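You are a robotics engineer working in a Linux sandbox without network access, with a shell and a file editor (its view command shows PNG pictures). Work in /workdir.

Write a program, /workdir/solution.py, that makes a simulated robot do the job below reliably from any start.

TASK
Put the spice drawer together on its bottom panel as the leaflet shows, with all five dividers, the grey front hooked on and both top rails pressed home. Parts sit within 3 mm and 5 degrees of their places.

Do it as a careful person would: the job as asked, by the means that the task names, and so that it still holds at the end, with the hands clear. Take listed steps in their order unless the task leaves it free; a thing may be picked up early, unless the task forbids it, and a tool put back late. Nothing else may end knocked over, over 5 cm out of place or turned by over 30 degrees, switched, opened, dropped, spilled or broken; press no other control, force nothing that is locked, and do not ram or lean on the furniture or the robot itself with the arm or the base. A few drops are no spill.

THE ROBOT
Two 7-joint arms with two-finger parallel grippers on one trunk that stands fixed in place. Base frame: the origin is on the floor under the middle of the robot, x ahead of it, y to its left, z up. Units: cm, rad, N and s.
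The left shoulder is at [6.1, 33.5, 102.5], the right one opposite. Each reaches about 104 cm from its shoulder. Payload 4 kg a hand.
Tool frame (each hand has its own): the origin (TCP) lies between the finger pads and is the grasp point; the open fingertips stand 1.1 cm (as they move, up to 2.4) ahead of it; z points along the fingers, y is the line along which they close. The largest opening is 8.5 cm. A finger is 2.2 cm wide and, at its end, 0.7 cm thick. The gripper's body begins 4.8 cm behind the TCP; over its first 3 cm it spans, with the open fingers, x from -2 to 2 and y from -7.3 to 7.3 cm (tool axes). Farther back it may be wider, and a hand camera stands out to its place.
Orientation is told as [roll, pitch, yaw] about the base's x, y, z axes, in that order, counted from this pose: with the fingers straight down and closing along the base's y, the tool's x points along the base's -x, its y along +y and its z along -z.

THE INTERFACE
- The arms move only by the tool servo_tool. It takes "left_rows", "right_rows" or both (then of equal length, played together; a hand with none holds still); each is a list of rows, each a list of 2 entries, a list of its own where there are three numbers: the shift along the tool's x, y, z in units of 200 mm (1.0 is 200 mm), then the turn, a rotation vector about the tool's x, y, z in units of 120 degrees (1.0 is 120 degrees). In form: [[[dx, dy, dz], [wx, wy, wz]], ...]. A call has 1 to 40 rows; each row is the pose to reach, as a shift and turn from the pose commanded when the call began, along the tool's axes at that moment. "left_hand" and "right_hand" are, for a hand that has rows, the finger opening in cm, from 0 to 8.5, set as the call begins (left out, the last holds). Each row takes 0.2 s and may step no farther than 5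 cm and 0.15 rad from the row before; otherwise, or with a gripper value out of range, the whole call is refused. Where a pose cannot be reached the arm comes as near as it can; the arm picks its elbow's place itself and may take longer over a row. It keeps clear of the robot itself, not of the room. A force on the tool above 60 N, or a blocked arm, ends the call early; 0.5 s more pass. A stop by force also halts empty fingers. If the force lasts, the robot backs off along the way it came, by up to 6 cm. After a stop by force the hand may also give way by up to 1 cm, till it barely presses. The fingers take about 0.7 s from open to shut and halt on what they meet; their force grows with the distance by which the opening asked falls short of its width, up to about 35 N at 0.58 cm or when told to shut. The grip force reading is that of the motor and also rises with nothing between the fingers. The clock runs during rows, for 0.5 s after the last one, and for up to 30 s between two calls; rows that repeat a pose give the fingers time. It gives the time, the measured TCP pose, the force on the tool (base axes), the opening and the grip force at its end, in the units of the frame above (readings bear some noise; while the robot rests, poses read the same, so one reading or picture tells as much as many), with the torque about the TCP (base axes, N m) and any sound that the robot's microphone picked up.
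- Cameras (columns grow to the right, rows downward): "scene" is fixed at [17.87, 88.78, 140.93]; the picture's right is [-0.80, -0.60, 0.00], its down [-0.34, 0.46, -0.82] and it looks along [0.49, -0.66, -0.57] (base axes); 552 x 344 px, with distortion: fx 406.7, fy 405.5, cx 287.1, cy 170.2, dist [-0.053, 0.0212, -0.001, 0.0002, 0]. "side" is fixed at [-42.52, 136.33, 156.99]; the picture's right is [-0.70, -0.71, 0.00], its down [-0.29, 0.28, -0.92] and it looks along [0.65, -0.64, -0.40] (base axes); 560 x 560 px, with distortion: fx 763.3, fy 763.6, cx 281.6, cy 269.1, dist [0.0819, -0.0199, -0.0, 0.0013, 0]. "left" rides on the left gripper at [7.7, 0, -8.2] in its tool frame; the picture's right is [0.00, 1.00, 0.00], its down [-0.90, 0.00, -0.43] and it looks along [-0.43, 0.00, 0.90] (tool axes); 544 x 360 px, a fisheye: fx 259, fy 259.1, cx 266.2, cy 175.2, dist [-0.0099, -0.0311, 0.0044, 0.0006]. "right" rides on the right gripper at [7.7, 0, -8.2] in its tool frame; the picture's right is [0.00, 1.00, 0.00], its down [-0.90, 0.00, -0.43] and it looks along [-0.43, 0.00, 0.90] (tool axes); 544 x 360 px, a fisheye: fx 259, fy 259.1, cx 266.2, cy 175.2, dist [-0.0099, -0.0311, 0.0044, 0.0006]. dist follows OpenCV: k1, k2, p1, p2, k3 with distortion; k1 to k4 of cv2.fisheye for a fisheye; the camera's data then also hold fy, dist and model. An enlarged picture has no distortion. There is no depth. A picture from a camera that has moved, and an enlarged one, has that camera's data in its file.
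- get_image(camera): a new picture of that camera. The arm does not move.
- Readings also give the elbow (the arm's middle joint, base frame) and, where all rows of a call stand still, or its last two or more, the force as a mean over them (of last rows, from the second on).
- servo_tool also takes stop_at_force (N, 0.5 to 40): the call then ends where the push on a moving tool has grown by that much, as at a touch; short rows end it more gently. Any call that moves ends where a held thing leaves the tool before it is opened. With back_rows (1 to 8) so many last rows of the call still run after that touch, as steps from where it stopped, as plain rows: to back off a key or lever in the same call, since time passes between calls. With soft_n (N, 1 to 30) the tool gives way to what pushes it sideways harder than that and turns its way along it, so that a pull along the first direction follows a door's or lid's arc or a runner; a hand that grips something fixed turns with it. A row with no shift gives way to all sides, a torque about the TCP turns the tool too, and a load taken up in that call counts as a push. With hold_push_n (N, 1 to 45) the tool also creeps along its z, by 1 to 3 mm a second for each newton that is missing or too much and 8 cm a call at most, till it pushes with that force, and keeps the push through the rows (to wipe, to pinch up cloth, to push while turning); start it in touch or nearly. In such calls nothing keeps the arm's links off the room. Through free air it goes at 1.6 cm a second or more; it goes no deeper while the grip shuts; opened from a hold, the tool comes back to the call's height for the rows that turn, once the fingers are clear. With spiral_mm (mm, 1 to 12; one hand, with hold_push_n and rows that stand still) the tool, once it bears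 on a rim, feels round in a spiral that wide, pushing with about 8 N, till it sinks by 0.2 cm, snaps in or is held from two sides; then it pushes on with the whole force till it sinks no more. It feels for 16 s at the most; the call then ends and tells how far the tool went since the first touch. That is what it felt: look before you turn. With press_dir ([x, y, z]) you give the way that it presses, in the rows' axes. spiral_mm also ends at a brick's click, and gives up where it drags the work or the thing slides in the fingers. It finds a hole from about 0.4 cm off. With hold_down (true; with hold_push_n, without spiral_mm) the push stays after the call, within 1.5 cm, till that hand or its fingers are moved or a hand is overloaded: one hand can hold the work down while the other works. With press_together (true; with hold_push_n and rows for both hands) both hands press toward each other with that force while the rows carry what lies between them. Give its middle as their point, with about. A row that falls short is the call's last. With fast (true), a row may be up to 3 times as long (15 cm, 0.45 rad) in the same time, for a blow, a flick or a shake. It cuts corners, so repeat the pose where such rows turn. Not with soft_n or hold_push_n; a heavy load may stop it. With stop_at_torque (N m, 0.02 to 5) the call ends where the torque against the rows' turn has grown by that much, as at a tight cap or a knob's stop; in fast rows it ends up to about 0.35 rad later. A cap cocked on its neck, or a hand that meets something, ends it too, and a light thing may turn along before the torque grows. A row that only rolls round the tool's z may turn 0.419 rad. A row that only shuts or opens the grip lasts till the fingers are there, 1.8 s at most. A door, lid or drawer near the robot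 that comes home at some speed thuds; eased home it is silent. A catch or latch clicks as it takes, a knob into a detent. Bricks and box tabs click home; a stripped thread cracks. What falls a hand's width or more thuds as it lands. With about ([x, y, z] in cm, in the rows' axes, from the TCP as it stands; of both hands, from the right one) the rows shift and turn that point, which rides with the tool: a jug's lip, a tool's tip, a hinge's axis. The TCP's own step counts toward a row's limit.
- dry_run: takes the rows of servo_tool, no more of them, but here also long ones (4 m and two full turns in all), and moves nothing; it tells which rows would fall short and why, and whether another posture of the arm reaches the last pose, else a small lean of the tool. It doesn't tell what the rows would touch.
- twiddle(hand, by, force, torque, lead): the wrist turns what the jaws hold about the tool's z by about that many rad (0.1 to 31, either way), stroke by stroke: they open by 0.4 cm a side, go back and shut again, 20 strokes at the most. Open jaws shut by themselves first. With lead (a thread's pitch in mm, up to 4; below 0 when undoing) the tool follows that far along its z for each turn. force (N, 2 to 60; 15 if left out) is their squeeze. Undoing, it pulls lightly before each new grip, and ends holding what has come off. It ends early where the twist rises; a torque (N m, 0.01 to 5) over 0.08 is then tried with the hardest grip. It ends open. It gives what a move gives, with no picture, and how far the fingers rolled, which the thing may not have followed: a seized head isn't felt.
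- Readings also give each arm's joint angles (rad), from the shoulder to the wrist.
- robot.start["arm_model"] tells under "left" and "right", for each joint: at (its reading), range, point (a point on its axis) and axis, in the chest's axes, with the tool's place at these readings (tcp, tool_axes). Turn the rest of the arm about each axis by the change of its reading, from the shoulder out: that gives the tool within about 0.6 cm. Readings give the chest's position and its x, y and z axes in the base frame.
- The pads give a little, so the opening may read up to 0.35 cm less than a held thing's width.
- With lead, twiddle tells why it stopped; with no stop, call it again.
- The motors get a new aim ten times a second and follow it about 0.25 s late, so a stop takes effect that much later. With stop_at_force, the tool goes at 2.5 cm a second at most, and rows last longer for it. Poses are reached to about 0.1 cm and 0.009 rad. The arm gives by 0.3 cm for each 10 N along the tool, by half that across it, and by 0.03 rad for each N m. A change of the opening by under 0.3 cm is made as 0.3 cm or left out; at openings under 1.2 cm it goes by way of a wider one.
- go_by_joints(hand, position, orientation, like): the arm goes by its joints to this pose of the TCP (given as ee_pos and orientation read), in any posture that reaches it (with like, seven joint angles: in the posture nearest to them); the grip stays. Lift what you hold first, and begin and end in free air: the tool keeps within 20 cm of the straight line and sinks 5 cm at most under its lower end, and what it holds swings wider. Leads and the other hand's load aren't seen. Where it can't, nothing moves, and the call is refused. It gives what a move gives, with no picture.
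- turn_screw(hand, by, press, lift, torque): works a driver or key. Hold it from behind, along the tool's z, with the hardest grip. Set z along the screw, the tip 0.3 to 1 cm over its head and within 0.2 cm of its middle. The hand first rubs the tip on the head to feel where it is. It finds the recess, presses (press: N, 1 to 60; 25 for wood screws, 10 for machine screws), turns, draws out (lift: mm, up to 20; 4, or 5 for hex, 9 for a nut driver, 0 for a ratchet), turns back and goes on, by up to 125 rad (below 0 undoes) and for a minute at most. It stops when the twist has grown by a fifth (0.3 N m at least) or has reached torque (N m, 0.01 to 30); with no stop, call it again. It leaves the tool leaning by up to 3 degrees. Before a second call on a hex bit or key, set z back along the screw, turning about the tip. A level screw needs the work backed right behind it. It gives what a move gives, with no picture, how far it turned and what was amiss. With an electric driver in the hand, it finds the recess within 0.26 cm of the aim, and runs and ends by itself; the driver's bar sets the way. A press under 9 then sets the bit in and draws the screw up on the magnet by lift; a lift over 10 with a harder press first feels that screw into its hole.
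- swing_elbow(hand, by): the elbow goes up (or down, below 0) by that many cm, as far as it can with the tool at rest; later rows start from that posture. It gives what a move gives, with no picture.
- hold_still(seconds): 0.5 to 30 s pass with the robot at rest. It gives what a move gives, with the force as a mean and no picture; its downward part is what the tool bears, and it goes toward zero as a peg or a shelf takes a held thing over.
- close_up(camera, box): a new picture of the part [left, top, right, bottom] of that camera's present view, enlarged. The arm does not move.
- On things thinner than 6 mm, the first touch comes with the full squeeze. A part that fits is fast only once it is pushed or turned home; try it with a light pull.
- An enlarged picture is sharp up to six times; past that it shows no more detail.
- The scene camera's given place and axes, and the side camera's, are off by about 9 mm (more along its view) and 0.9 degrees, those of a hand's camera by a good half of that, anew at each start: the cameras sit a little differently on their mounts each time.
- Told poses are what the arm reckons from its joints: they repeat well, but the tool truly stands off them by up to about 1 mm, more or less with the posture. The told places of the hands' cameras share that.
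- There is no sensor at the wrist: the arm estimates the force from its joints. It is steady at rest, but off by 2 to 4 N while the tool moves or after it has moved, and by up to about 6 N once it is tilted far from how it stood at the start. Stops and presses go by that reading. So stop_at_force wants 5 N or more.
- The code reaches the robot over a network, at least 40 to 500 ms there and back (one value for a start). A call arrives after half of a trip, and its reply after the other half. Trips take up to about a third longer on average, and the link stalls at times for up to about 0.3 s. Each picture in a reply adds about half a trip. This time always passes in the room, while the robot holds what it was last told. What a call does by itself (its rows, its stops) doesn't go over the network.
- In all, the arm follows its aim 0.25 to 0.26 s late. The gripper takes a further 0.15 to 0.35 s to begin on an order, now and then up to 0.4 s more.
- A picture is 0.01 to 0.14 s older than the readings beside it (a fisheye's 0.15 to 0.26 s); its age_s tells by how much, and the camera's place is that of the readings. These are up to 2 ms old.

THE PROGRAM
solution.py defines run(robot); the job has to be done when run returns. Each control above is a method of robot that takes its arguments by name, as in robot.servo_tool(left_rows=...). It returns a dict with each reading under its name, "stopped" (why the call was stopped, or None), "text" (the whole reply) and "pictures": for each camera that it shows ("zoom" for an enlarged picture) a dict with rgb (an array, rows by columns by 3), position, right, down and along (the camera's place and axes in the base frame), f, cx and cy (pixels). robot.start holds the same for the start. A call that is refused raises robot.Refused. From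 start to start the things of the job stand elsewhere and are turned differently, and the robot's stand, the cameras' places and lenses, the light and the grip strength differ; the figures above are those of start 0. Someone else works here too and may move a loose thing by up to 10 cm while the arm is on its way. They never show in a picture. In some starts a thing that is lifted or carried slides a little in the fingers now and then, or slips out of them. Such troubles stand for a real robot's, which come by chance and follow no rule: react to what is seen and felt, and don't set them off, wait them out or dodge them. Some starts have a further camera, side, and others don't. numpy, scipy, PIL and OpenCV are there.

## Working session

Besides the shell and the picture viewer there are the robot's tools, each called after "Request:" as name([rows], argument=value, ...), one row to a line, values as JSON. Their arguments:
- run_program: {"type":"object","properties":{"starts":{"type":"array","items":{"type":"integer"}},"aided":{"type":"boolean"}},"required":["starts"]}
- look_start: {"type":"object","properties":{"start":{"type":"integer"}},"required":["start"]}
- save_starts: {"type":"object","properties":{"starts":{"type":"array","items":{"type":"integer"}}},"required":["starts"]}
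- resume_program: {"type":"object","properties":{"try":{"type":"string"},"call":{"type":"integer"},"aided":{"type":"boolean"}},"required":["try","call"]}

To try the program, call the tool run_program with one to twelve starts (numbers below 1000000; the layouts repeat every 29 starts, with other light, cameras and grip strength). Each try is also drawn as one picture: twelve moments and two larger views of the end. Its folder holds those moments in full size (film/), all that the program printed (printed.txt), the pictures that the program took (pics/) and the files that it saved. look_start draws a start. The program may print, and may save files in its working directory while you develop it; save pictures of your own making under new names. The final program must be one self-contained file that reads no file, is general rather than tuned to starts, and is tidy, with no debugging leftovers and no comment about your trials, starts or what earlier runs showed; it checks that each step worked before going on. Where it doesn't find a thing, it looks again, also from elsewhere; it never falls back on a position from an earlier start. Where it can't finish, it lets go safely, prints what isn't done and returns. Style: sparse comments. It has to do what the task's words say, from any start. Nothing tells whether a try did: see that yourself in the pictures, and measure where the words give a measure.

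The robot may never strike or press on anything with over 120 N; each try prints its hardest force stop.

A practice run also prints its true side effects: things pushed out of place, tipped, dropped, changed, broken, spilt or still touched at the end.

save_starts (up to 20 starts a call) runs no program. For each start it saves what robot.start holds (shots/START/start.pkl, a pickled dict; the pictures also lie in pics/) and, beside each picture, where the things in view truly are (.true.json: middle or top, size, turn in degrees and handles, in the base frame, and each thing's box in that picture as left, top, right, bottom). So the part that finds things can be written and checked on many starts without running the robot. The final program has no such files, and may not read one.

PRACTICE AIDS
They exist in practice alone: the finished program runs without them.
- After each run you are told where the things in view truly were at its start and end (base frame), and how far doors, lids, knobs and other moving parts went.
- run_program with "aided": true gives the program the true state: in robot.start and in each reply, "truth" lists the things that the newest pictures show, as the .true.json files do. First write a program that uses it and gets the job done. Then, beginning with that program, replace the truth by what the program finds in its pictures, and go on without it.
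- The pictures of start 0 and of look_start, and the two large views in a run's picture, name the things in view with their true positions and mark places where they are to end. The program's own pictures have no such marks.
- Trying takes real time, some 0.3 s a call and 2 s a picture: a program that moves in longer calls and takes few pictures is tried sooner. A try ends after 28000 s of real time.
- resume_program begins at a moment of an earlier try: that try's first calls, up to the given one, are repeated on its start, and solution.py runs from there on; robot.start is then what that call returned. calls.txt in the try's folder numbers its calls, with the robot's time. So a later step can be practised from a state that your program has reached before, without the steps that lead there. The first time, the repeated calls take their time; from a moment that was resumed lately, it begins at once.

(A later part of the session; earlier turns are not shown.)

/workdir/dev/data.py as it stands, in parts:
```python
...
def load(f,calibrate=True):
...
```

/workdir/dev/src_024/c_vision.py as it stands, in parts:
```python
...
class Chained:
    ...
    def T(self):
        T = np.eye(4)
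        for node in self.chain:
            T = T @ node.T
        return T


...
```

Request:
run_program(starts=[0,1,2,3,5,8,9,11,13,20,23,26], aided=true)

```text
start 0: the program ran to its end; ended at 286 s after 163 calls; force stops 0; side effects: none; picture: runs/024_start0/film.png
truly, at the start (base frame, cm): drawer bottom middle [71.1, 12.6, 75.2], turned -91.0 degrees; drawer side middle [74.6, 47.0, 78.0], turned -93.0 degrees; drawer end middle [74.4, 42.7, 77.6], turned 87.0 degrees; dark divider middle [73.5, -8.3, 77.3], turned -89.0 degrees; drawer side middle [74.3, 38.3, 78.0], turned 87.0 degrees; drawer end middle [74.1, 34.0, 77.6], turned -93.0 degrees; dark divider middle [73.6, -15.7, 77.3], turned -89.0 degrees; light divider middle [73.5, -4.6, 77.3], turned -89.0 degrees; light divider middle [73.5, -12.0, 77.3], turned -89.0 degrees; light divider middle [73.6, -19.4, 77.3], turned -89.0 degrees; grey shaker front middle [74.2, 61.1, 78.4], turned -100.0 degrees; walnut top rail middle [77.9, -24.5, 74.6], turned -92.0 degrees; walnut top rail middle [78.9, -29.7, 74.6], turned -92.0 degrees; divider rack middle [73.5, -12.0, 75.1], turned -89.0 degrees; board rack middle [74.3, 40.5, 75.1], turned -93.0 degrees
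truly, at the end (base frame, cm): drawer bottom middle [64.6, 12.4, 75.2], turned -90.0 degrees; drawer side middle [64.7, 23.8, 78.4], turned -90.0 degrees; drawer end middle [59.4, 18.8, 81.9], turned 17.0 degrees; dark divider middle [73.5, -8.3, 77.3], turned -89.0 degrees; drawer side middle [64.5, 1.1, 78.4], turned 90.0 degrees; drawer end middle [71.5, 28.5, 76.8], turned -114.0 degrees; dark divider middle [73.6, -15.7, 77.3], turned -89.0 degrees; light divider middle [73.5, -4.6, 77.3], turned -89.0 degrees; light divider middle [73.5, -12.0, 77.3], turned -89.0 degrees; light divider middle [73.6, -19.4, 77.3], turned -89.0 degrees; grey shaker front middle [74.2, 61.1, 78.4], turned -100.0 degrees; walnut top rail middle [77.9, -24.5, 74.6], turned -92.0 degrees; walnut top rail middle [78.9, -29.7, 74.6], turned -92.0 degrees; board rack middle [74.3, 40.5, 75.1], turned -93.0 degrees; maple clamping caul middle [75.2, -68.3, 90.4], turned 89.0 degrees; maple clamping caul middle [82.1, -68.7, 90.4], turned 89.0 degrees
stage end
calls 163 t 285.4

start 1: the program ran to its end; ended at 428 s after 208 calls; force stops 0; side effects: none; picture: runs/024_start1/film.png
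truly, at the start (base frame, cm): drawer bottom middle [64.2, 19.6, 75.2], turned -100.0 degrees; drawer side middle [61.6, 53.1, 78.0], turned -87.0 degrees; drawer end middle [61.8, 48.8, 77.6], turned 93.0 degrees; dark divider middle [64.3, -2.6, 77.3], turned -89.0 degrees; drawer side middle [62.0, 44.4, 78.0], turned 93.0 degrees; drawer end middle [62.2, 40.1, 77.6], turned -87.0 degrees; dark divider middle [64.5, -10.0, 77.3], turned -89.0 degrees; light divider middle [64.2, 1.1, 77.3], turned -89.0 degrees; light divider middle [64.4, -6.3, 77.3], turned -89.0 degrees; light divider middle [64.6, -13.7, 77.3], turned -89.0 degrees; grey shaker front middle [63.3, 63.8, 78.4], turned 93.0 degrees; walnut top rail middle [60.5, -18.9, 74.6], turned -88.0 degrees; walnut top rail middle [62.4, -28.2, 74.6], turned -116.0 degrees; divider rack middle [64.4, -6.3, 75.1], turned -89.0 degrees; maple clamping caul middle [65.2, -63.3, 90.4], turned 89.0 degrees; board rack middle [61.9, 46.6, 75.1], turned -87.0 degrees
truly, at the end (base frame, cm): drawer bottom middle [61.4, 19.7, 75.2], turned -100.0 degrees; drawer side middle [63.3, 30.8, 78.4], turned -100.0 degrees; drawer end middle [50.6, 21.6, 78.0], turned -10.0 degrees; dark divider middle [63.2, 25.6, 78.4], turned 170.0 degrees; drawer side middle [59.4, 8.5, 78.4], turned 80.0 degrees; drawer end middle [72.1, 17.7, 78.0], turned 170.0 degrees; dark divider middle [64.1, -1.0, 77.7], turned -89.0 degrees; light divider middle [64.2, 1.2, 77.3], turned -89.0 degrees; light divider middle [64.4, -6.3, 77.3], turned -89.0 degrees; light divider middle [64.6, -13.7, 77.3], turned -89.0 degrees; grey shaker front middle [63.3, 63.8, 78.4], turned 93.0 degrees; walnut top rail middle [60.5, -18.9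, 74.6], turned -88.0 degrees; walnut top rail middle [62.4, -28.2, 74.6], turned -116.0 degrees; maple clamping caul middle [65.2, -63.3, 90.4], turned 89.0 degrees; divider rack middle [64.4, -6.3, 75.1], turned -89.0 degrees; maple clamping caul middle [72.1, -63.7, 90.4], turned 89.0 degrees
stage dark
calls 208 t 427.2

start 2: the program ran to its end; ended at 140 s after 73 calls; force stops 0; side effects: none; picture: runs/024_start2/film.png
truly, at the start (base frame, cm): drawer bottom middle [65.0, 9.3, 75.2], turned -84.0 degrees; drawer side middle [64.4, 41.5, 78.0], turned -94.0 degrees; drawer end middle [64.2, 37.2, 77.6], turned 86.0 degrees; dark divider middle [57.8, -11.9, 77.3], turned -93.0 degrees; drawer side middle [63.9, 32.8, 78.0], turned 86.0 degrees; drawer end middle [63.6, 28.5, 77.6], turned -94.0 degrees; dark divider middle [57.5, -19.3, 77.3], turned -93.0 degrees; light divider middle [58.0, -8.2, 77.3], turned -93.0 degrees; light divider middle [57.6, -15.6, 77.3], turned -93.0 degrees; light divider middle [57.3, -23.0, 77.3], turned -93.0 degrees; grey shaker front middle [65.1, 50.8, 78.4], turned -82.0 degrees; walnut top rail middle [66.2, -28.3, 74.6], turned -88.0 degrees; walnut top rail middle [67.2, -34.4, 74.6], turned 93.0 degrees; divider rack middle [57.6, -15.6, 75.1], turned -93.0 degrees; maple clamping caul middle [65.2, -73.3, 90.4], turned 89.0 degrees; board rack middle [64.0, 35.0, 75.1], turned -94.0 degrees
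truly, at the end (base frame, cm): drawer bottom middle [65.0, 9.3, 75.2], turned -84.0 degrees; drawer side middle [64.2, 29.9, 79.3], turned -94.0 degrees; drawer end middle [64.2, 37.2, 77.6], turned 86.0 degrees; dark divider middle [57.8, -11.9, 77.3], turned -93.0 degrees; drawer side middle [66.1, -2.0, 78.4], turned 96.0 degrees; drawer end middle [63.6, 28.3, 77.6], turned -94.0 degrees; dark divider middle [57.5, -19.3, 77.3], turned -93.0 degrees; light divider middle [58.0, -8.2, 77.3], turned -93.0 degrees; light divider middle [57.6, -15.6, 77.3], turned -93.0 degrees; light divider middle [57.3, -23.0, 77.3], turned -93.0 degrees; grey shaker front middle [65.1, 50.8, 78.4], turned -82.0 degrees; walnut top rail middle [66.2, -28.3, 74.6], turned -88.0 degrees; walnut top rail middle [67.2, -34.4, 74.6], turned 93.0 degrees; board rack middle [64.0, 35.0, 75.1], turned -94.0 degrees; maple clamping caul middle [65.2, -73.3, 90.4], turned 89.0 degrees; long black edging middle [63.0, 70.7, 74.7], turned -90.0 degrees
stage side
calls 73 t 139.8

start 3: the program ran to its end; ended at 291 s after 167 calls; force stops 0; side effects: none; picture: runs/024_start3/film.png
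truly, at the start (base frame, cm): drawer bottom middle [66.7, 29.0, 75.2], turned 176.0 degrees; drawer side middle [71.2, 59.5, 78.0], turned -87.0 degrees; drawer end middle [71.4, 55.1, 77.6], turned 93.0 degrees; dark divider middle [71.8, 4.2, 77.3], turned -94.0 degrees; drawer side middle [71.6, 50.8, 78.0], turned 93.0 degrees; drawer end middle [71.8, 46.4, 77.6], turned -87.0 degrees; dark divider middle [71.2, -3.2, 77.3], turned -94.0 degrees; light divider middle [72.1, 7.9, 77.3], turned -94.0 degrees; light divider middle [71.5, 0.5, 77.3], turned -94.0 degrees; light divider middle [70.9, -6.9, 77.3], turned -94.0 degrees; grey shaker front middle [82.2, 74.0, 78.4], turned -73.0 degrees; walnut top rail middle [77.6, -14.4, 74.6], turned -94.0 degrees; walnut top rail middle [73.5, -19.9, 74.6], turned -85.0 degrees; divider rack middle [71.5, 0.5, 75.1], turned -94.0 degrees; maple clamping caul middle [70.2, -58.3, 90.4], turned 89.0 degrees
truly, at the end (base frame, cm): drawer bottom middle [64.2, 27.8, 75.2], turned 176.0 degrees; drawer side middle [75.5, 27.1, 78.4], turned 176.0 degrees; drawer end middle [72.3, 41.9, 76.8], turned 89.0 degrees; dark divider middle [71.8, 4.2, 77.3], turned -94.0 degrees; drawer side middle [52.9, 28.6, 78.4], turned -4.0 degrees; drawer end middle [64.9, 38.7, 78.0], turned -94.0 degrees; dark divider middle [71.2, -3.2, 77.3], turned -94.0 degrees; light divider middle [72.1, 7.9, 77.3], turned -94.0 degrees; light divider middle [71.5, 0.5, 77.3], turned -94.0 degrees; light divider middle [70.9, -6.9, 77.3], turned -94.0 degrees; grey shaker front middle [82.2, 74.0, 78.4], turned -73.0 degrees; walnut top rail middle [77.6, -14.4, 74.6], turned -94.0 degrees; walnut top rail middle [73.5, -19.9, 74.6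], turned -85.0 degrees; maple clamping caul middle [70.2, -58.3, 90.4], turned 89.0 degrees; board rack middle [71.5, 53.0, 75.1], turned -88.0 degrees; maple clamping caul middle [77.1, -58.7, 90.4], turned 89.0 degrees
stage end
calls 167 t 290.5

start 5: the program ran to its end; ended at 255 s after 146 calls; force stops 0; side effects: none; picture: runs/024_start5/film.png
truly, at the start (base frame, cm): drawer bottom middle [58.3, 15.2, 75.2], turned 175.0 degrees; drawer side middle [65.7, 47.3, 78.0], turned -93.0 degrees; drawer end middle [65.5, 43.0, 77.6], turned 87.0 degrees; dark divider middle [64.0, -5.9, 77.3], turned -88.0 degrees; drawer side middle [65.2, 38.6, 78.0], turned 87.0 degrees; drawer end middle [65.0, 34.3, 77.6], turned -93.0 degrees; dark divider middle [64.3, -13.2, 77.3], turned -88.0 degrees; light divider middle [63.8, -2.2, 77.3], turned -88.0 degrees; light divider middle [64.1, -9.5, 77.3], turned -88.0 degrees; light divider middle [64.4, -16.9, 77.3], turned -88.0 degrees; grey shaker front middle [70.2, 59.1, 78.4], turned -94.0 degrees; walnut top rail middle [68.9, -24.0, 74.6], turned -93.0 degrees; walnut top rail middle [60.8, -31.3, 74.6], turned -96.0 degrees; divider rack middle [64.1, -9.5, 75.1], turned -88.0 degrees; board rack middle [65.4, 40.8, 75.1], turned -93.0 degrees
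truly, at the end (base frame, cm): drawer bottom middle [58.4, 15.2, 75.2], turned 175.0 degrees; drawer side middle [69.9, 14.1, 78.4], turned 175.0 degrees; drawer end middle [61.0, 22.4, 79.1], turned 177.0 degrees; dark divider middle [64.0, -5.9, 77.3], turned -88.0 degrees; drawer side middle [46.8, 16.3, 78.4], turned -5.0 degrees; drawer end middle [59.4, 26.5, 80.0], turned -93.0 degrees; dark divider middle [64.3, -13.2, 77.3], turned -88.0 degrees; light divider middle [63.8, -2.2, 77.3], turned -88.0 degrees; light divider middle [64.1, -9.5, 77.3], turned -88.0 degrees; light divider middle [64.4, -16.9, 77.3], turned -88.0 degrees; grey shaker front middle [70.2, 59.1, 78.4], turned -94.0 degrees; walnut top rail middle [68.9, -24.0, 74.6], turned -93.0 degrees; walnut top rail middle [60.8, -31.3, 74.6], turned -96.0 degrees; board rack middle [65.4, 40.8, 75.1], turned -93.0 degrees; maple clamping caul middle [65.2, -68.3, 90.4], turned 89.0 degrees; maple clamping caul middle [72.1, -68.7, 90.4], turned 89.0 degrees
stage end
calls 146 t 255.0

start 8: the program ran to its end; ended at 450 s after 223 calls; force stops 0; side effects: none; picture: runs/024_start8/film.png
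truly, at the start (base frame, cm): drawer bottom middle [58.8, 17.1, 75.2], turned 171.0 degrees; drawer side middle [59.5, 51.8, 78.0], turned -88.0 degrees; drawer end middle [59.7, 47.4, 77.6], turned 92.0 degrees; dark divider middle [63.1, -5.1, 77.3], turned -96.0 degrees; drawer side middle [59.9, 43.1, 78.0], turned 92.0 degrees; drawer end middle [60.1, 38.8, 77.6], turned -88.0 degrees; dark divider middle [62.3, -12.5, 77.3], turned -96.0 degrees; light divider middle [63.4, -1.4, 77.3], turned -96.0 degrees; light divider middle [62.7, -8.8, 77.3], turned -96.0 degrees; light divider middle [61.9, -16.2, 77.3], turned -96.0 degrees; grey shaker front middle [62.4, 68.1, 78.4], turned -99.0 degrees; walnut top rail middle [60.6, -23.7, 74.6], turned 94.0 degrees; walnut top rail middle [67.4, -29.8, 74.6], turned -90.0 degrees; divider rack middle [62.7, -8.8, 75.1], turned -96.0 degrees; board rack middle [59.8, 45.3, 75.1], turned -88.0 degrees; drawer leaflet middle [86.1, 10.7, 87.3], turned -91.0 degrees
truly, at the end (base frame, cm): drawer bottom middle [58.9, 17.2, 75.2], turned 171.0 degrees; drawer side middle [70.1, 15.5, 78.4], turned 171.0 degrees; drawer end middle [57.2, 6.4, 78.0], turned 81.0 degrees; dark divider middle [60.0, 0.6, 80.5], turned -96.0 degrees; drawer side middle [47.6, 18.9, 78.4], turned -9.0 degrees; drawer end middle [60.5, 28.0, 78.0], turned -99.0 degrees; dark divider middle [57.0, 13.6, 78.9], turned 81.0 degrees; light divider middle [63.4, -1.5, 77.3], turned -96.0 degrees; light divider middle [62.7, -8.8, 77.3], turned -96.0 degrees; light divider middle [61.9, -16.1, 77.3], turned -96.0 degrees; grey shaker front middle [62.4, 68.1, 78.4], turned -99.0 degrees; walnut top rail middle [60.6, -23.7, 74.6], turned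 94.0 degrees; walnut top rail middle [67.4, -29.8, 74.6], turned -90.0 degrees; board rack middle [59.8, 45.4, 75.1], turned -88.0 degrees; divider rack middle [62.7, -8.8, 75.1], turned -96.0 degrees; drawer leaflet middle [86.1, 10.7, 87.3], turned -91.0 degrees
stage dark
calls 223 t 448.8

start 9: the program ran to its end; ended at 490 s after 245 calls; force stops 0; side effects: none; picture: runs/024_start9/film.png
truly, at the start (base frame, cm): drawer bottom middle [60.1, 27.1, 75.2], turned -170.0 degrees; drawer side middle [60.0, 60.7, 78.0], turned -66.0 degrees; drawer end middle [61.8, 56.8, 77.6], turned 114.0 degrees; dark divider middle [62.2, 4.9, 77.3], turned -92.0 degrees; drawer side middle [63.6, 52.8, 78.0], turned 114.0 degrees; drawer end middle [65.4, 48.8, 77.6], turned -66.0 degrees; dark divider middle [61.9, -2.5, 77.3], turned -92.0 degrees; light divider middle [62.3, 8.5, 77.3], turned -92.0 degrees; light divider middle [62.0, 1.2, 77.3], turned -92.0 degrees; light divider middle [61.7, -6.2, 77.3], turned -92.0 degrees; grey shaker front middle [67.0, 75.0, 78.4], turned -90.0 degrees; walnut top rail middle [61.0, -15.0, 74.6], turned -87.0 degrees; walnut top rail middle [66.5, -23.5, 74.6], turned -73.0 degrees; board rack middle [62.7, 54.8, 75.1], turned -66.0 degrees; divider rack middle [62.0, 1.2, 75.1], turned -92.0 degrees; drawer leaflet middle [93.7, 23.3, 87.3], turned -86.0 degrees
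truly, at the end (base frame, cm): drawer bottom middle [60.3, 27.1, 75.2], turned -170.0 degrees; drawer side middle [71.5, 29.1, 78.4], turned -170.0 degrees; drawer end middle [62.2, 16.4, 78.0], turned 100.0 degrees; dark divider middle [57.3, 25.2, 80.7], turned -162.0 degrees; drawer side middle [49.1, 25.2, 78.4], turned 10.0 degrees; drawer end middle [58.4, 37.9, 78.0], turned -80.0 degrees; dark divider middle [61.5, 5.9, 76.5], turned 112.0 degrees; light divider middle [62.3, 8.8, 77.3], turned -93.0 degrees; light divider middle [62.0, 1.1, 77.3], turned -93.0 degrees; light divider middle [61.7, -6.1, 77.3], turned -92.0 degrees; grey shaker front middle [67.0, 75.0, 78.4], turned -90.0 degrees; walnut top rail middle [61.0, -15.0, 74.6], turned -87.0 degrees; walnut top rail middle [66.5, -23.5, 74.6], turned -73.0 degrees; maple clamping caul middle [65.2, -58.2, 90.4], turned 89.0 degrees; divider rack middle [62.0, 1.3, 75.1], turned -93.0 degrees; maple clamping caul middle [72.2, -58.7, 90.4], turned 89.0 degrees
stage dark
calls 245 t 489.6

start 11: the program ran to its end; ended at 164 s after 84 calls; force stops 0; side effects: none; picture: runs/024_start11/film.png
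truly, at the start (base frame, cm): drawer bottom middle [72.7, 14.9, 75.2], turned 11.0 degrees; drawer side middle [69.9, 48.1, 78.0], turned -91.0 degrees; drawer end middle [69.8, 43.7, 77.6], turned 89.0 degrees; dark divider middle [73.3, -7.9, 77.3], turned -94.0 degrees; drawer side middle [69.7, 39.4, 78.0], turned 89.0 degrees; drawer end middle [69.7, 35.0, 77.6], turned -91.0 degrees; dark divider middle [72.8, -15.3, 77.3], turned -94.0 degrees; light divider middle [73.6, -4.2, 77.3], turned -94.0 degrees; light divider middle [73.1, -11.6, 77.3], turned -94.0 degrees; light divider middle [72.6, -19.0, 77.3], turned -94.0 degrees; grey shaker front middle [74.3, 62.7, 78.4], turned -81.0 degrees; walnut top rail middle [74.5, -24.0, 74.6], turned -90.0 degrees; walnut top rail middle [69.5, -33.2, 74.6], turned 116.0 degrees; divider rack middle [73.1, -11.6, 75.1], turned -94.0 degrees; board rack middle [69.8, 41.6, 75.1], turned -91.0 degrees
truly, at the end (base frame, cm): drawer bottom middle [68.6, 14.9, 75.2], turned 10.0 degrees; drawer side middle [64.7, 29.1, 75.6], turned -80.0 degrees; drawer end middle [69.8, 43.7, 77.6], turned 89.0 degrees; dark divider middle [73.3, -7.9, 77.3], turned -94.0 degrees; drawer side middle [60.2, 12.1, 76.5], turned 100.0 degrees; drawer end middle [69.6, 35.0, 77.6], turned -91.0 degrees; dark divider middle [72.8, -15.3, 77.3], turned -94.0 degrees; light divider middle [73.6, -4.2, 77.3], turned -94.0 degrees; light divider middle [73.1, -11.6, 77.3], turned -94.0 degrees; light divider middle [72.6, -19.0, 77.3], turned -94.0 degrees; grey shaker front middle [74.3, 62.7, 78.4], turned -81.0 degrees; walnut top rail middle [74.5, -24.0, 74.6], turned -90.0 degrees; walnut top rail middle [69.5, -33.2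, 74.6], turned 116.0 degrees; maple clamping caul middle [75.2, -68.2, 90.4], turned 89.0 degrees; board rack middle [69.8, 41.6, 75.1], turned -91.0 degrees; maple clamping caul middle [82.2, -68.7, 90.4], turned 89.0 degrees
stage side
calls 84 t 163.2

start 13: the program ran to its end; ended at 598 s after 318 calls; force stops 0; side effects: none; picture: runs/024_start13/film.png
truly, at the start (base frame, cm): drawer bottom middle [72.0, 19.4, 75.2], turned 0.0 degrees; drawer side middle [65.6, 51.4, 78.0], turned -88.0 degrees; drawer end middle [65.8, 47.1, 77.6], turned 92.0 degrees; dark divider middle [72.6, -2.4, 77.3], turned -90.0 degrees; drawer side middle [65.9, 42.8, 78.0], turned 92.0 degrees; drawer end middle [66.1, 38.4, 77.6], turned -88.0 degrees; dark divider middle [72.7, -9.8, 77.3], turned -90.0 degrees; light divider middle [72.6, 1.3, 77.3], turned -90.0 degrees; light divider middle [72.6, -6.1, 77.3], turned -90.0 degrees; light divider middle [72.7, -13.5, 77.3], turned -90.0 degrees; grey shaker front middle [64.2, 64.0, 78.4], turned 113.0 degrees; walnut top rail middle [70.9, -18.1, 74.6], turned -88.0 degrees; walnut top rail middle [72.2, -26.5, 74.6], turned 77.0 degrees; maple clamping caul middle [70.2, -63.3, 90.4], turned 89.0 degrees; divider rack middle [72.6, -6.1, 75.1], turned -90.0 degrees; maple clamping caul middle [77.1, -63.7, 90.4], turned 89.0 degrees
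truly, at the end (base frame, cm): drawer bottom middle [65.6, 18.9, 75.2], turned -1.0 degrees; drawer side middle [76.9, 18.7, 78.4], turned 179.0 degrees; drawer end middle [65.3, 8.0, 78.0], turned 89.0 degrees; dark divider middle [69.1, 18.8, 77.7], turned 179.0 degrees; drawer side middle [54.2, 19.2, 78.4], turned -1.0 degrees; drawer end middle [65.8, 29.8, 78.0], turned -91.0 degrees; dark divider middle [61.9, 19.0, 77.7], turned 179.0 degrees; light divider middle [72.5, 1.0, 77.3], turned -89.0 degrees; light divider middle [65.6, 24.3, 77.7], turned -91.0 degrees; light divider middle [68.2, 4.5, 77.7], turned -94.0 degrees; grey shaker front middle [64.2, 64.0, 78.4], turned 113.0 degrees; walnut top rail middle [70.9, -18.1, 74.6], turned -88.0 degrees; walnut top rail middle [72.2, -26.5, 74.6], turned 77.0 degrees; board rack middle [65.8, 44.8, 75.1], turned -88.0 degrees; maple clamping caul middle [70.2, -63.3, 90.4], turned 89.0 degrees; maple clamping caul middle [77.1, -63.7, 90.4], turned 89.0 degrees
stage light
calls 318 t 597.2

start 20: the program ran to its end; ended at 257 s after 141 calls; force stops 0; side effects: none; picture: runs/024_start20/film.png
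truly, at the start (base frame, cm): drawer bottom middle [58.9, 8.2, 75.2], turned -90.0 degrees; drawer side middle [58.5, 39.6, 78.0], turned -90.0 degrees; drawer end middle [58.5, 35.3, 77.6], turned 90.0 degrees; dark divider middle [58.9, -12.1, 77.3], turned -92.0 degrees; drawer side middle [58.5, 30.9, 78.0], turned 90.0 degrees; drawer end middle [58.5, 26.6, 77.6], turned -90.0 degrees; dark divider middle [58.7, -19.5, 77.3], turned -92.0 degrees; light divider middle [59.0, -8.4, 77.3], turned -92.0 degrees; light divider middle [58.8, -15.8, 77.3], turned -92.0 degrees; light divider middle [58.5, -23.2, 77.3], turned -92.0 degrees; grey shaker front middle [58.1, 53.1, 78.4], turned -90.0 degrees; walnut top rail middle [53.4, -27.6, 74.6], turned -90.0 degrees; walnut top rail middle [69.5, -36.3, 74.6], turned 85.0 degrees; board rack middle [58.5, 33.1, 75.1], turned -90.0 degrees; divider rack middle [58.8, -15.8, 75.1], turned -92.0 degrees; drawer leaflet middle [87.0, 2.8, 87.3], turned -85.0 degrees
truly, at the end (base frame, cm): drawer bottom middle [58.9, 8.1, 75.2], turned -90.0 degrees; drawer side middle [59.0, 19.4, 78.4], turned -90.0 degrees; drawer end middle [58.8, 35.1, 77.6], turned 90.0 degrees; dark divider middle [58.9, -12.1, 77.3], turned -92.0 degrees; drawer side middle [58.9, -3.3, 78.4], turned 90.0 degrees; drawer end middle [54.4, 8.8, 75.8], turned 168.0 degrees; dark divider middle [58.7, -19.5, 77.3], turned -92.0 degrees; light divider middle [59.0, -8.4, 77.3], turned -92.0 degrees; light divider middle [58.8, -15.8, 77.3], turned -92.0 degrees; light divider middle [58.5, -23.2, 77.3], turned -92.0 degrees; grey shaker front middle [58.1, 53.1, 78.4], turned -90.0 degrees; walnut top rail middle [53.4, -27.6, 74.6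], turned -90.0 degrees; walnut top rail middle [69.5, -36.3, 74.6], turned 85.0 degrees; board rack middle [58.5, 32.9, 75.1], turned -90.0 degrees; maple clamping caul middle [60.2, -73.3, 90.4], turned 89.0 degrees; maple clamping caul middle [67.1, -73.7, 90.4], turned 89.0 degrees
stage end
calls 141 t 256.5

start 23: the program ran to its end; ended at 524 s after 303 calls; force stops 0; side effects: none; picture: runs/024_start23/film.png
truly, at the start (base frame, cm): drawer bottom middle [69.6, 34.0, 75.2], turned -82.0 degrees; drawer side middle [69.6, 66.5, 78.0], turned -100.0 degrees; drawer end middle [68.8, 62.2, 77.6], turned 80.0 degrees; dark divider middle [69.6, 7.5, 77.3], turned -92.0 degrees; drawer side middle [68.0, 57.9, 78.0], turned 80.0 degrees; drawer end middle [67.2, 53.6, 77.6], turned -100.0 degrees; dark divider middle [69.3, 0.1, 77.3], turned -92.0 degrees; light divider middle [69.8, 11.2, 77.3], turned -92.0 degrees; light divider middle [69.5, 3.8, 77.3], turned -92.0 degrees; light divider middle [69.2, -3.6, 77.3], turned -92.0 degrees; grey shaker front middle [69.1, 80.5, 78.4], turned 72.0 degrees; walnut top rail middle [73.1, -10.7, 74.6], turned -96.0 degrees; walnut top rail middle [71.1, -18.5, 74.6], turned 84.0 degrees; board rack middle [68.4, 60.0, 75.1], turned -100.0 degrees; divider rack middle [69.5, 3.8, 75.1], turned -92.0 degrees
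truly, at the end (base frame, cm): drawer bottom middle [63.7, 33.1, 75.2], turned -83.0 degrees; drawer side middle [62.3, 44.3, 78.4], turned -83.0 degrees; drawer end middle [52.9, 31.6, 78.0], turned 7.0 degrees; dark divider middle [64.2, 29.4, 77.7], turned -83.0 degrees; drawer side middle [65.2, 21.8, 78.4], turned 97.0 degrees; drawer end middle [74.6, 34.4, 78.0], turned -173.0 degrees; dark divider middle [63.2, 36.6, 77.7], turned -83.0 degrees; light divider middle [69.8, 11.5, 77.3], turned -92.0 degrees; light divider middle [67.7, 28.4, 80.9], turned 97.0 degrees; light divider middle [67.3, 8.5, 76.5], turned 101.0 degrees; grey shaker front middle [69.1, 80.5, 78.4], turned 72.0 degrees; walnut top rail middle [73.1, -10.7, 74.6], turned -96.0 degrees; walnut top rail middle [71.1, -18.5, 74.6], turned 84.0 degrees; maple clamping caul middle [70.2, -53.3, 90.4], turned 89.0 degrees; maple clamping caul middle [77.1, -53.7, 90.4], turned 89.0 degrees; maple clamping caul middle [83.5, -53.8, 90.4], turned 93.0 degrees
stage light
calls 303 t 523.8

start 26: the program ran to its end; ended at 448 s after 269 calls; force stops 0; side effects: none; picture: runs/024_start26/film.png
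truly, at the start (base frame, cm): drawer bottom middle [57.9, 29.8, 75.2], turned -98.0 degrees; drawer side middle [54.7, 61.0, 78.0], turned -98.0 degrees; drawer end middle [54.1, 56.7, 77.6], turned 82.0 degrees; dark divider middle [56.6, 7.6, 77.3], turned -98.0 degrees; drawer side middle [53.5, 52.4, 78.0], turned 82.0 degrees; drawer end middle [53.0, 48.0, 77.6], turned -98.0 degrees; dark divider middle [55.5, 0.3, 77.3], turned -98.0 degrees; light divider middle [57.1, 11.3, 77.3], turned -98.0 degrees; light divider middle [56.1, 4.0, 77.3], turned -98.0 degrees; light divider middle [55.0, -3.4, 77.3], turned -98.0 degrees; grey shaker front middle [66.1, 78.4, 78.4], turned 112.0 degrees; walnut top rail middle [67.4, -10.1, 74.6], turned -91.0 degrees; walnut top rail middle [59.1, -16.4, 74.6], turned 76.0 degrees; divider rack middle [56.1, 4.0, 75.1], turned -98.0 degrees; board rack middle [53.8, 54.5, 75.1], turned -98.0 degrees; drawer leaflet middle [86.2, 25.9, 87.3], turned -82.0 degrees
truly, at the end (base frame, cm): drawer bottom middle [58.0, 29.8, 75.2], turned -98.0 degrees; drawer side middle [59.6, 41.0, 78.4], turned -98.0 degrees; drawer end middle [68.9, 28.2, 78.0], turned 172.0 degrees; dark divider middle [58.6, 33.3, 77.7], turned -98.0 degrees; drawer side middle [56.5, 18.5, 78.4], turned 82.0 degrees; drawer end middle [47.2, 31.2, 78.0], turned -8.0 degrees; dark divider middle [57.6, 26.1, 77.7], turned -98.0 degrees; light divider middle [57.1, 11.0, 77.3], turned -98.0 degrees; light divider middle [58.3, 27.9, 82.9], turned -18.0 degrees; light divider middle [56.9, 8.2, 76.5], turned -97.0 degrees; grey shaker front middle [66.1, 78.4, 78.4], turned 112.0 degrees; walnut top rail middle [67.4, -10.1, 74.6], turned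 -91.0 degrees; walnut top rail middle [59.1, -16.4, 74.6], turned 76.0 degrees; maple clamping caul middle [60.2, -53.3, 90.4], turned 89.0 degrees; maple clamping caul middle [67.1, -53.7, 90.4], turned 89.0 degrees; maple clamping caul middle [73.5, -53.8, 90.4], turned 93.0 degrees
stage light
calls 269 t 448.3
```

```bash
cd /workdir && cat > dev/d1.py <<'EOF'
import glob,pickle,cv2,numpy as np,sys
D=sorted(glob.glob('/workdir/runs/024_*/drop*.pkl'),key=lambda f:(int(f.split('start')[1].split('/')[0]),f))
K={'side':'drawer side','end':'drawer end','dark':'dark divider','light':'light divider'}
ims=[]
for i,f in enumerate(D):
    d=pickle.load(open(f,'rb'))
    known=[T[:2,3] for k,T in d['scene'] if k==d['kind']]
    t=[t for t in d['truth'] if t['name']==K[d['kind']] and all(np.hypot(*(np.array(t['centre'][:2])-p))>0.8 for p in known)]
    t=min(t,key=lambda t:np.hypot(*(np.array(t['centre'][:2])-d['at'][:2,3])),default=None)
    print(i,f.split('_start')[1][:-4],d['kind'],d['at'][:3,3].round(0),t and (t['centre'],t['tilt'],t['foot_top_z']))
    im=np.array(d['views'][0][0]['rgb'])[:300,100:480,::-1].copy()
    cv2.putText(im,f"{i} {d['kind']}",(5,18),0,0.6,(0,255,255),2); ims.append(im)
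for k in (0,1):
    cv2.imwrite(f'/workdir/view/d{k}.png',np.vstack([np.hstack(ims[12*k+4*r:12*k+4*r+4]) for r in range(3)]))
EOF
python3 dev/d1.py
```

```text
0 0/drop0 end [73. 31. 85.] ([71.5, 28.5, 76.8], 0, [74.0, 79.6])
1 0/drop1 end [60. 22. 84.] ([59.4, 18.8, 81.9], 22, [75.2, 88.6])
2 1/drop0 dark [63. 17. 85.] ([63.2, 25.6, 78.4], 90, [75.2, 81.6])
3 1/drop1 dark [64. -7. 85.] ([64.1, -1.0, 77.7], 51, [75.8, 79.5])
4 2/drop0 side [66. -2. 84.] ([66.1, -2.0, 78.4], 0, [75.2, 81.6])
5 2/drop1 side [64. 34. 84.] ([64.2, 29.9, 79.3], 27, [76.2, 82.4])
6 3/drop0 end [70. 48. 85.] ([72.3, 41.9, 76.8], 0, [74.0, 79.6])
7 3/drop1 end [65. 39. 85.] ([64.9, 38.7, 78.0], 0, [75.2, 80.8])
8 5/drop0 end [63. 31. 84.] ([61.1, 22.2, 79.2], 90, [75.2, 83.3])
9 5/drop1 end [59. 26. 84.] ([59.4, 26.5, 80.0], 5, [76.3, 83.7])
10 8/drop0 dark [63. -2. 85.] ([60.0, 0.7, 80.5], 81, [79.0, 82.0])
11 8/drop1 dark [60.  8. 85.] ([57.0, 13.6, 78.9], 97, [75.2, 82.6])
12 9/drop0 dark [58. 22. 85.] ([57.3, 25.2, 80.7], 17, [75.2, 86.2])
13 9/drop1 dark [62.  4. 85.] ([61.5, 5.9, 76.5], 90, [76.2, 76.8])
14 11/drop0 side [69. 37. 85.] ([64.7, 29.1, 75.6], 83, [74.0, 77.2])
15 11/drop1 side [58. 15. 84.] ([60.2, 12.1, 76.5], 89, [75.1, 78.0])
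16 13/drop0 light [70. -4. 85.] ([68.2, 4.5, 77.7], 59, [76.1, 79.2])
17 13/drop1 light [66. 24. 84.] ([65.6, 24.3, 77.7], 0, [75.2, 80.2])
18 20/drop0 end [59. 20. 85.] ([54.4, 8.8, 75.8], 90, [75.2, 76.4])
19 20/drop1 end [59. 20. 85.] ([54.4, 8.8, 75.8], 90, [75.2, 76.4])
20 23/drop0 light [68.  1. 85.] ([67.3, 8.5, 76.5], 90, [76.2, 76.8])
21 23/drop1 light [66. 24. 84.] ([67.7, 28.4, 80.9], 91, [80.1, 81.6])
22 26/drop0 light [56.  5. 85.] ([56.9, 8.5, 76.5], 90, [76.2, 76.8])
23 26/drop1 light [58. 26. 84.] ([58.3, 27.9, 82.9], 2, [80.0, 85.9])
```

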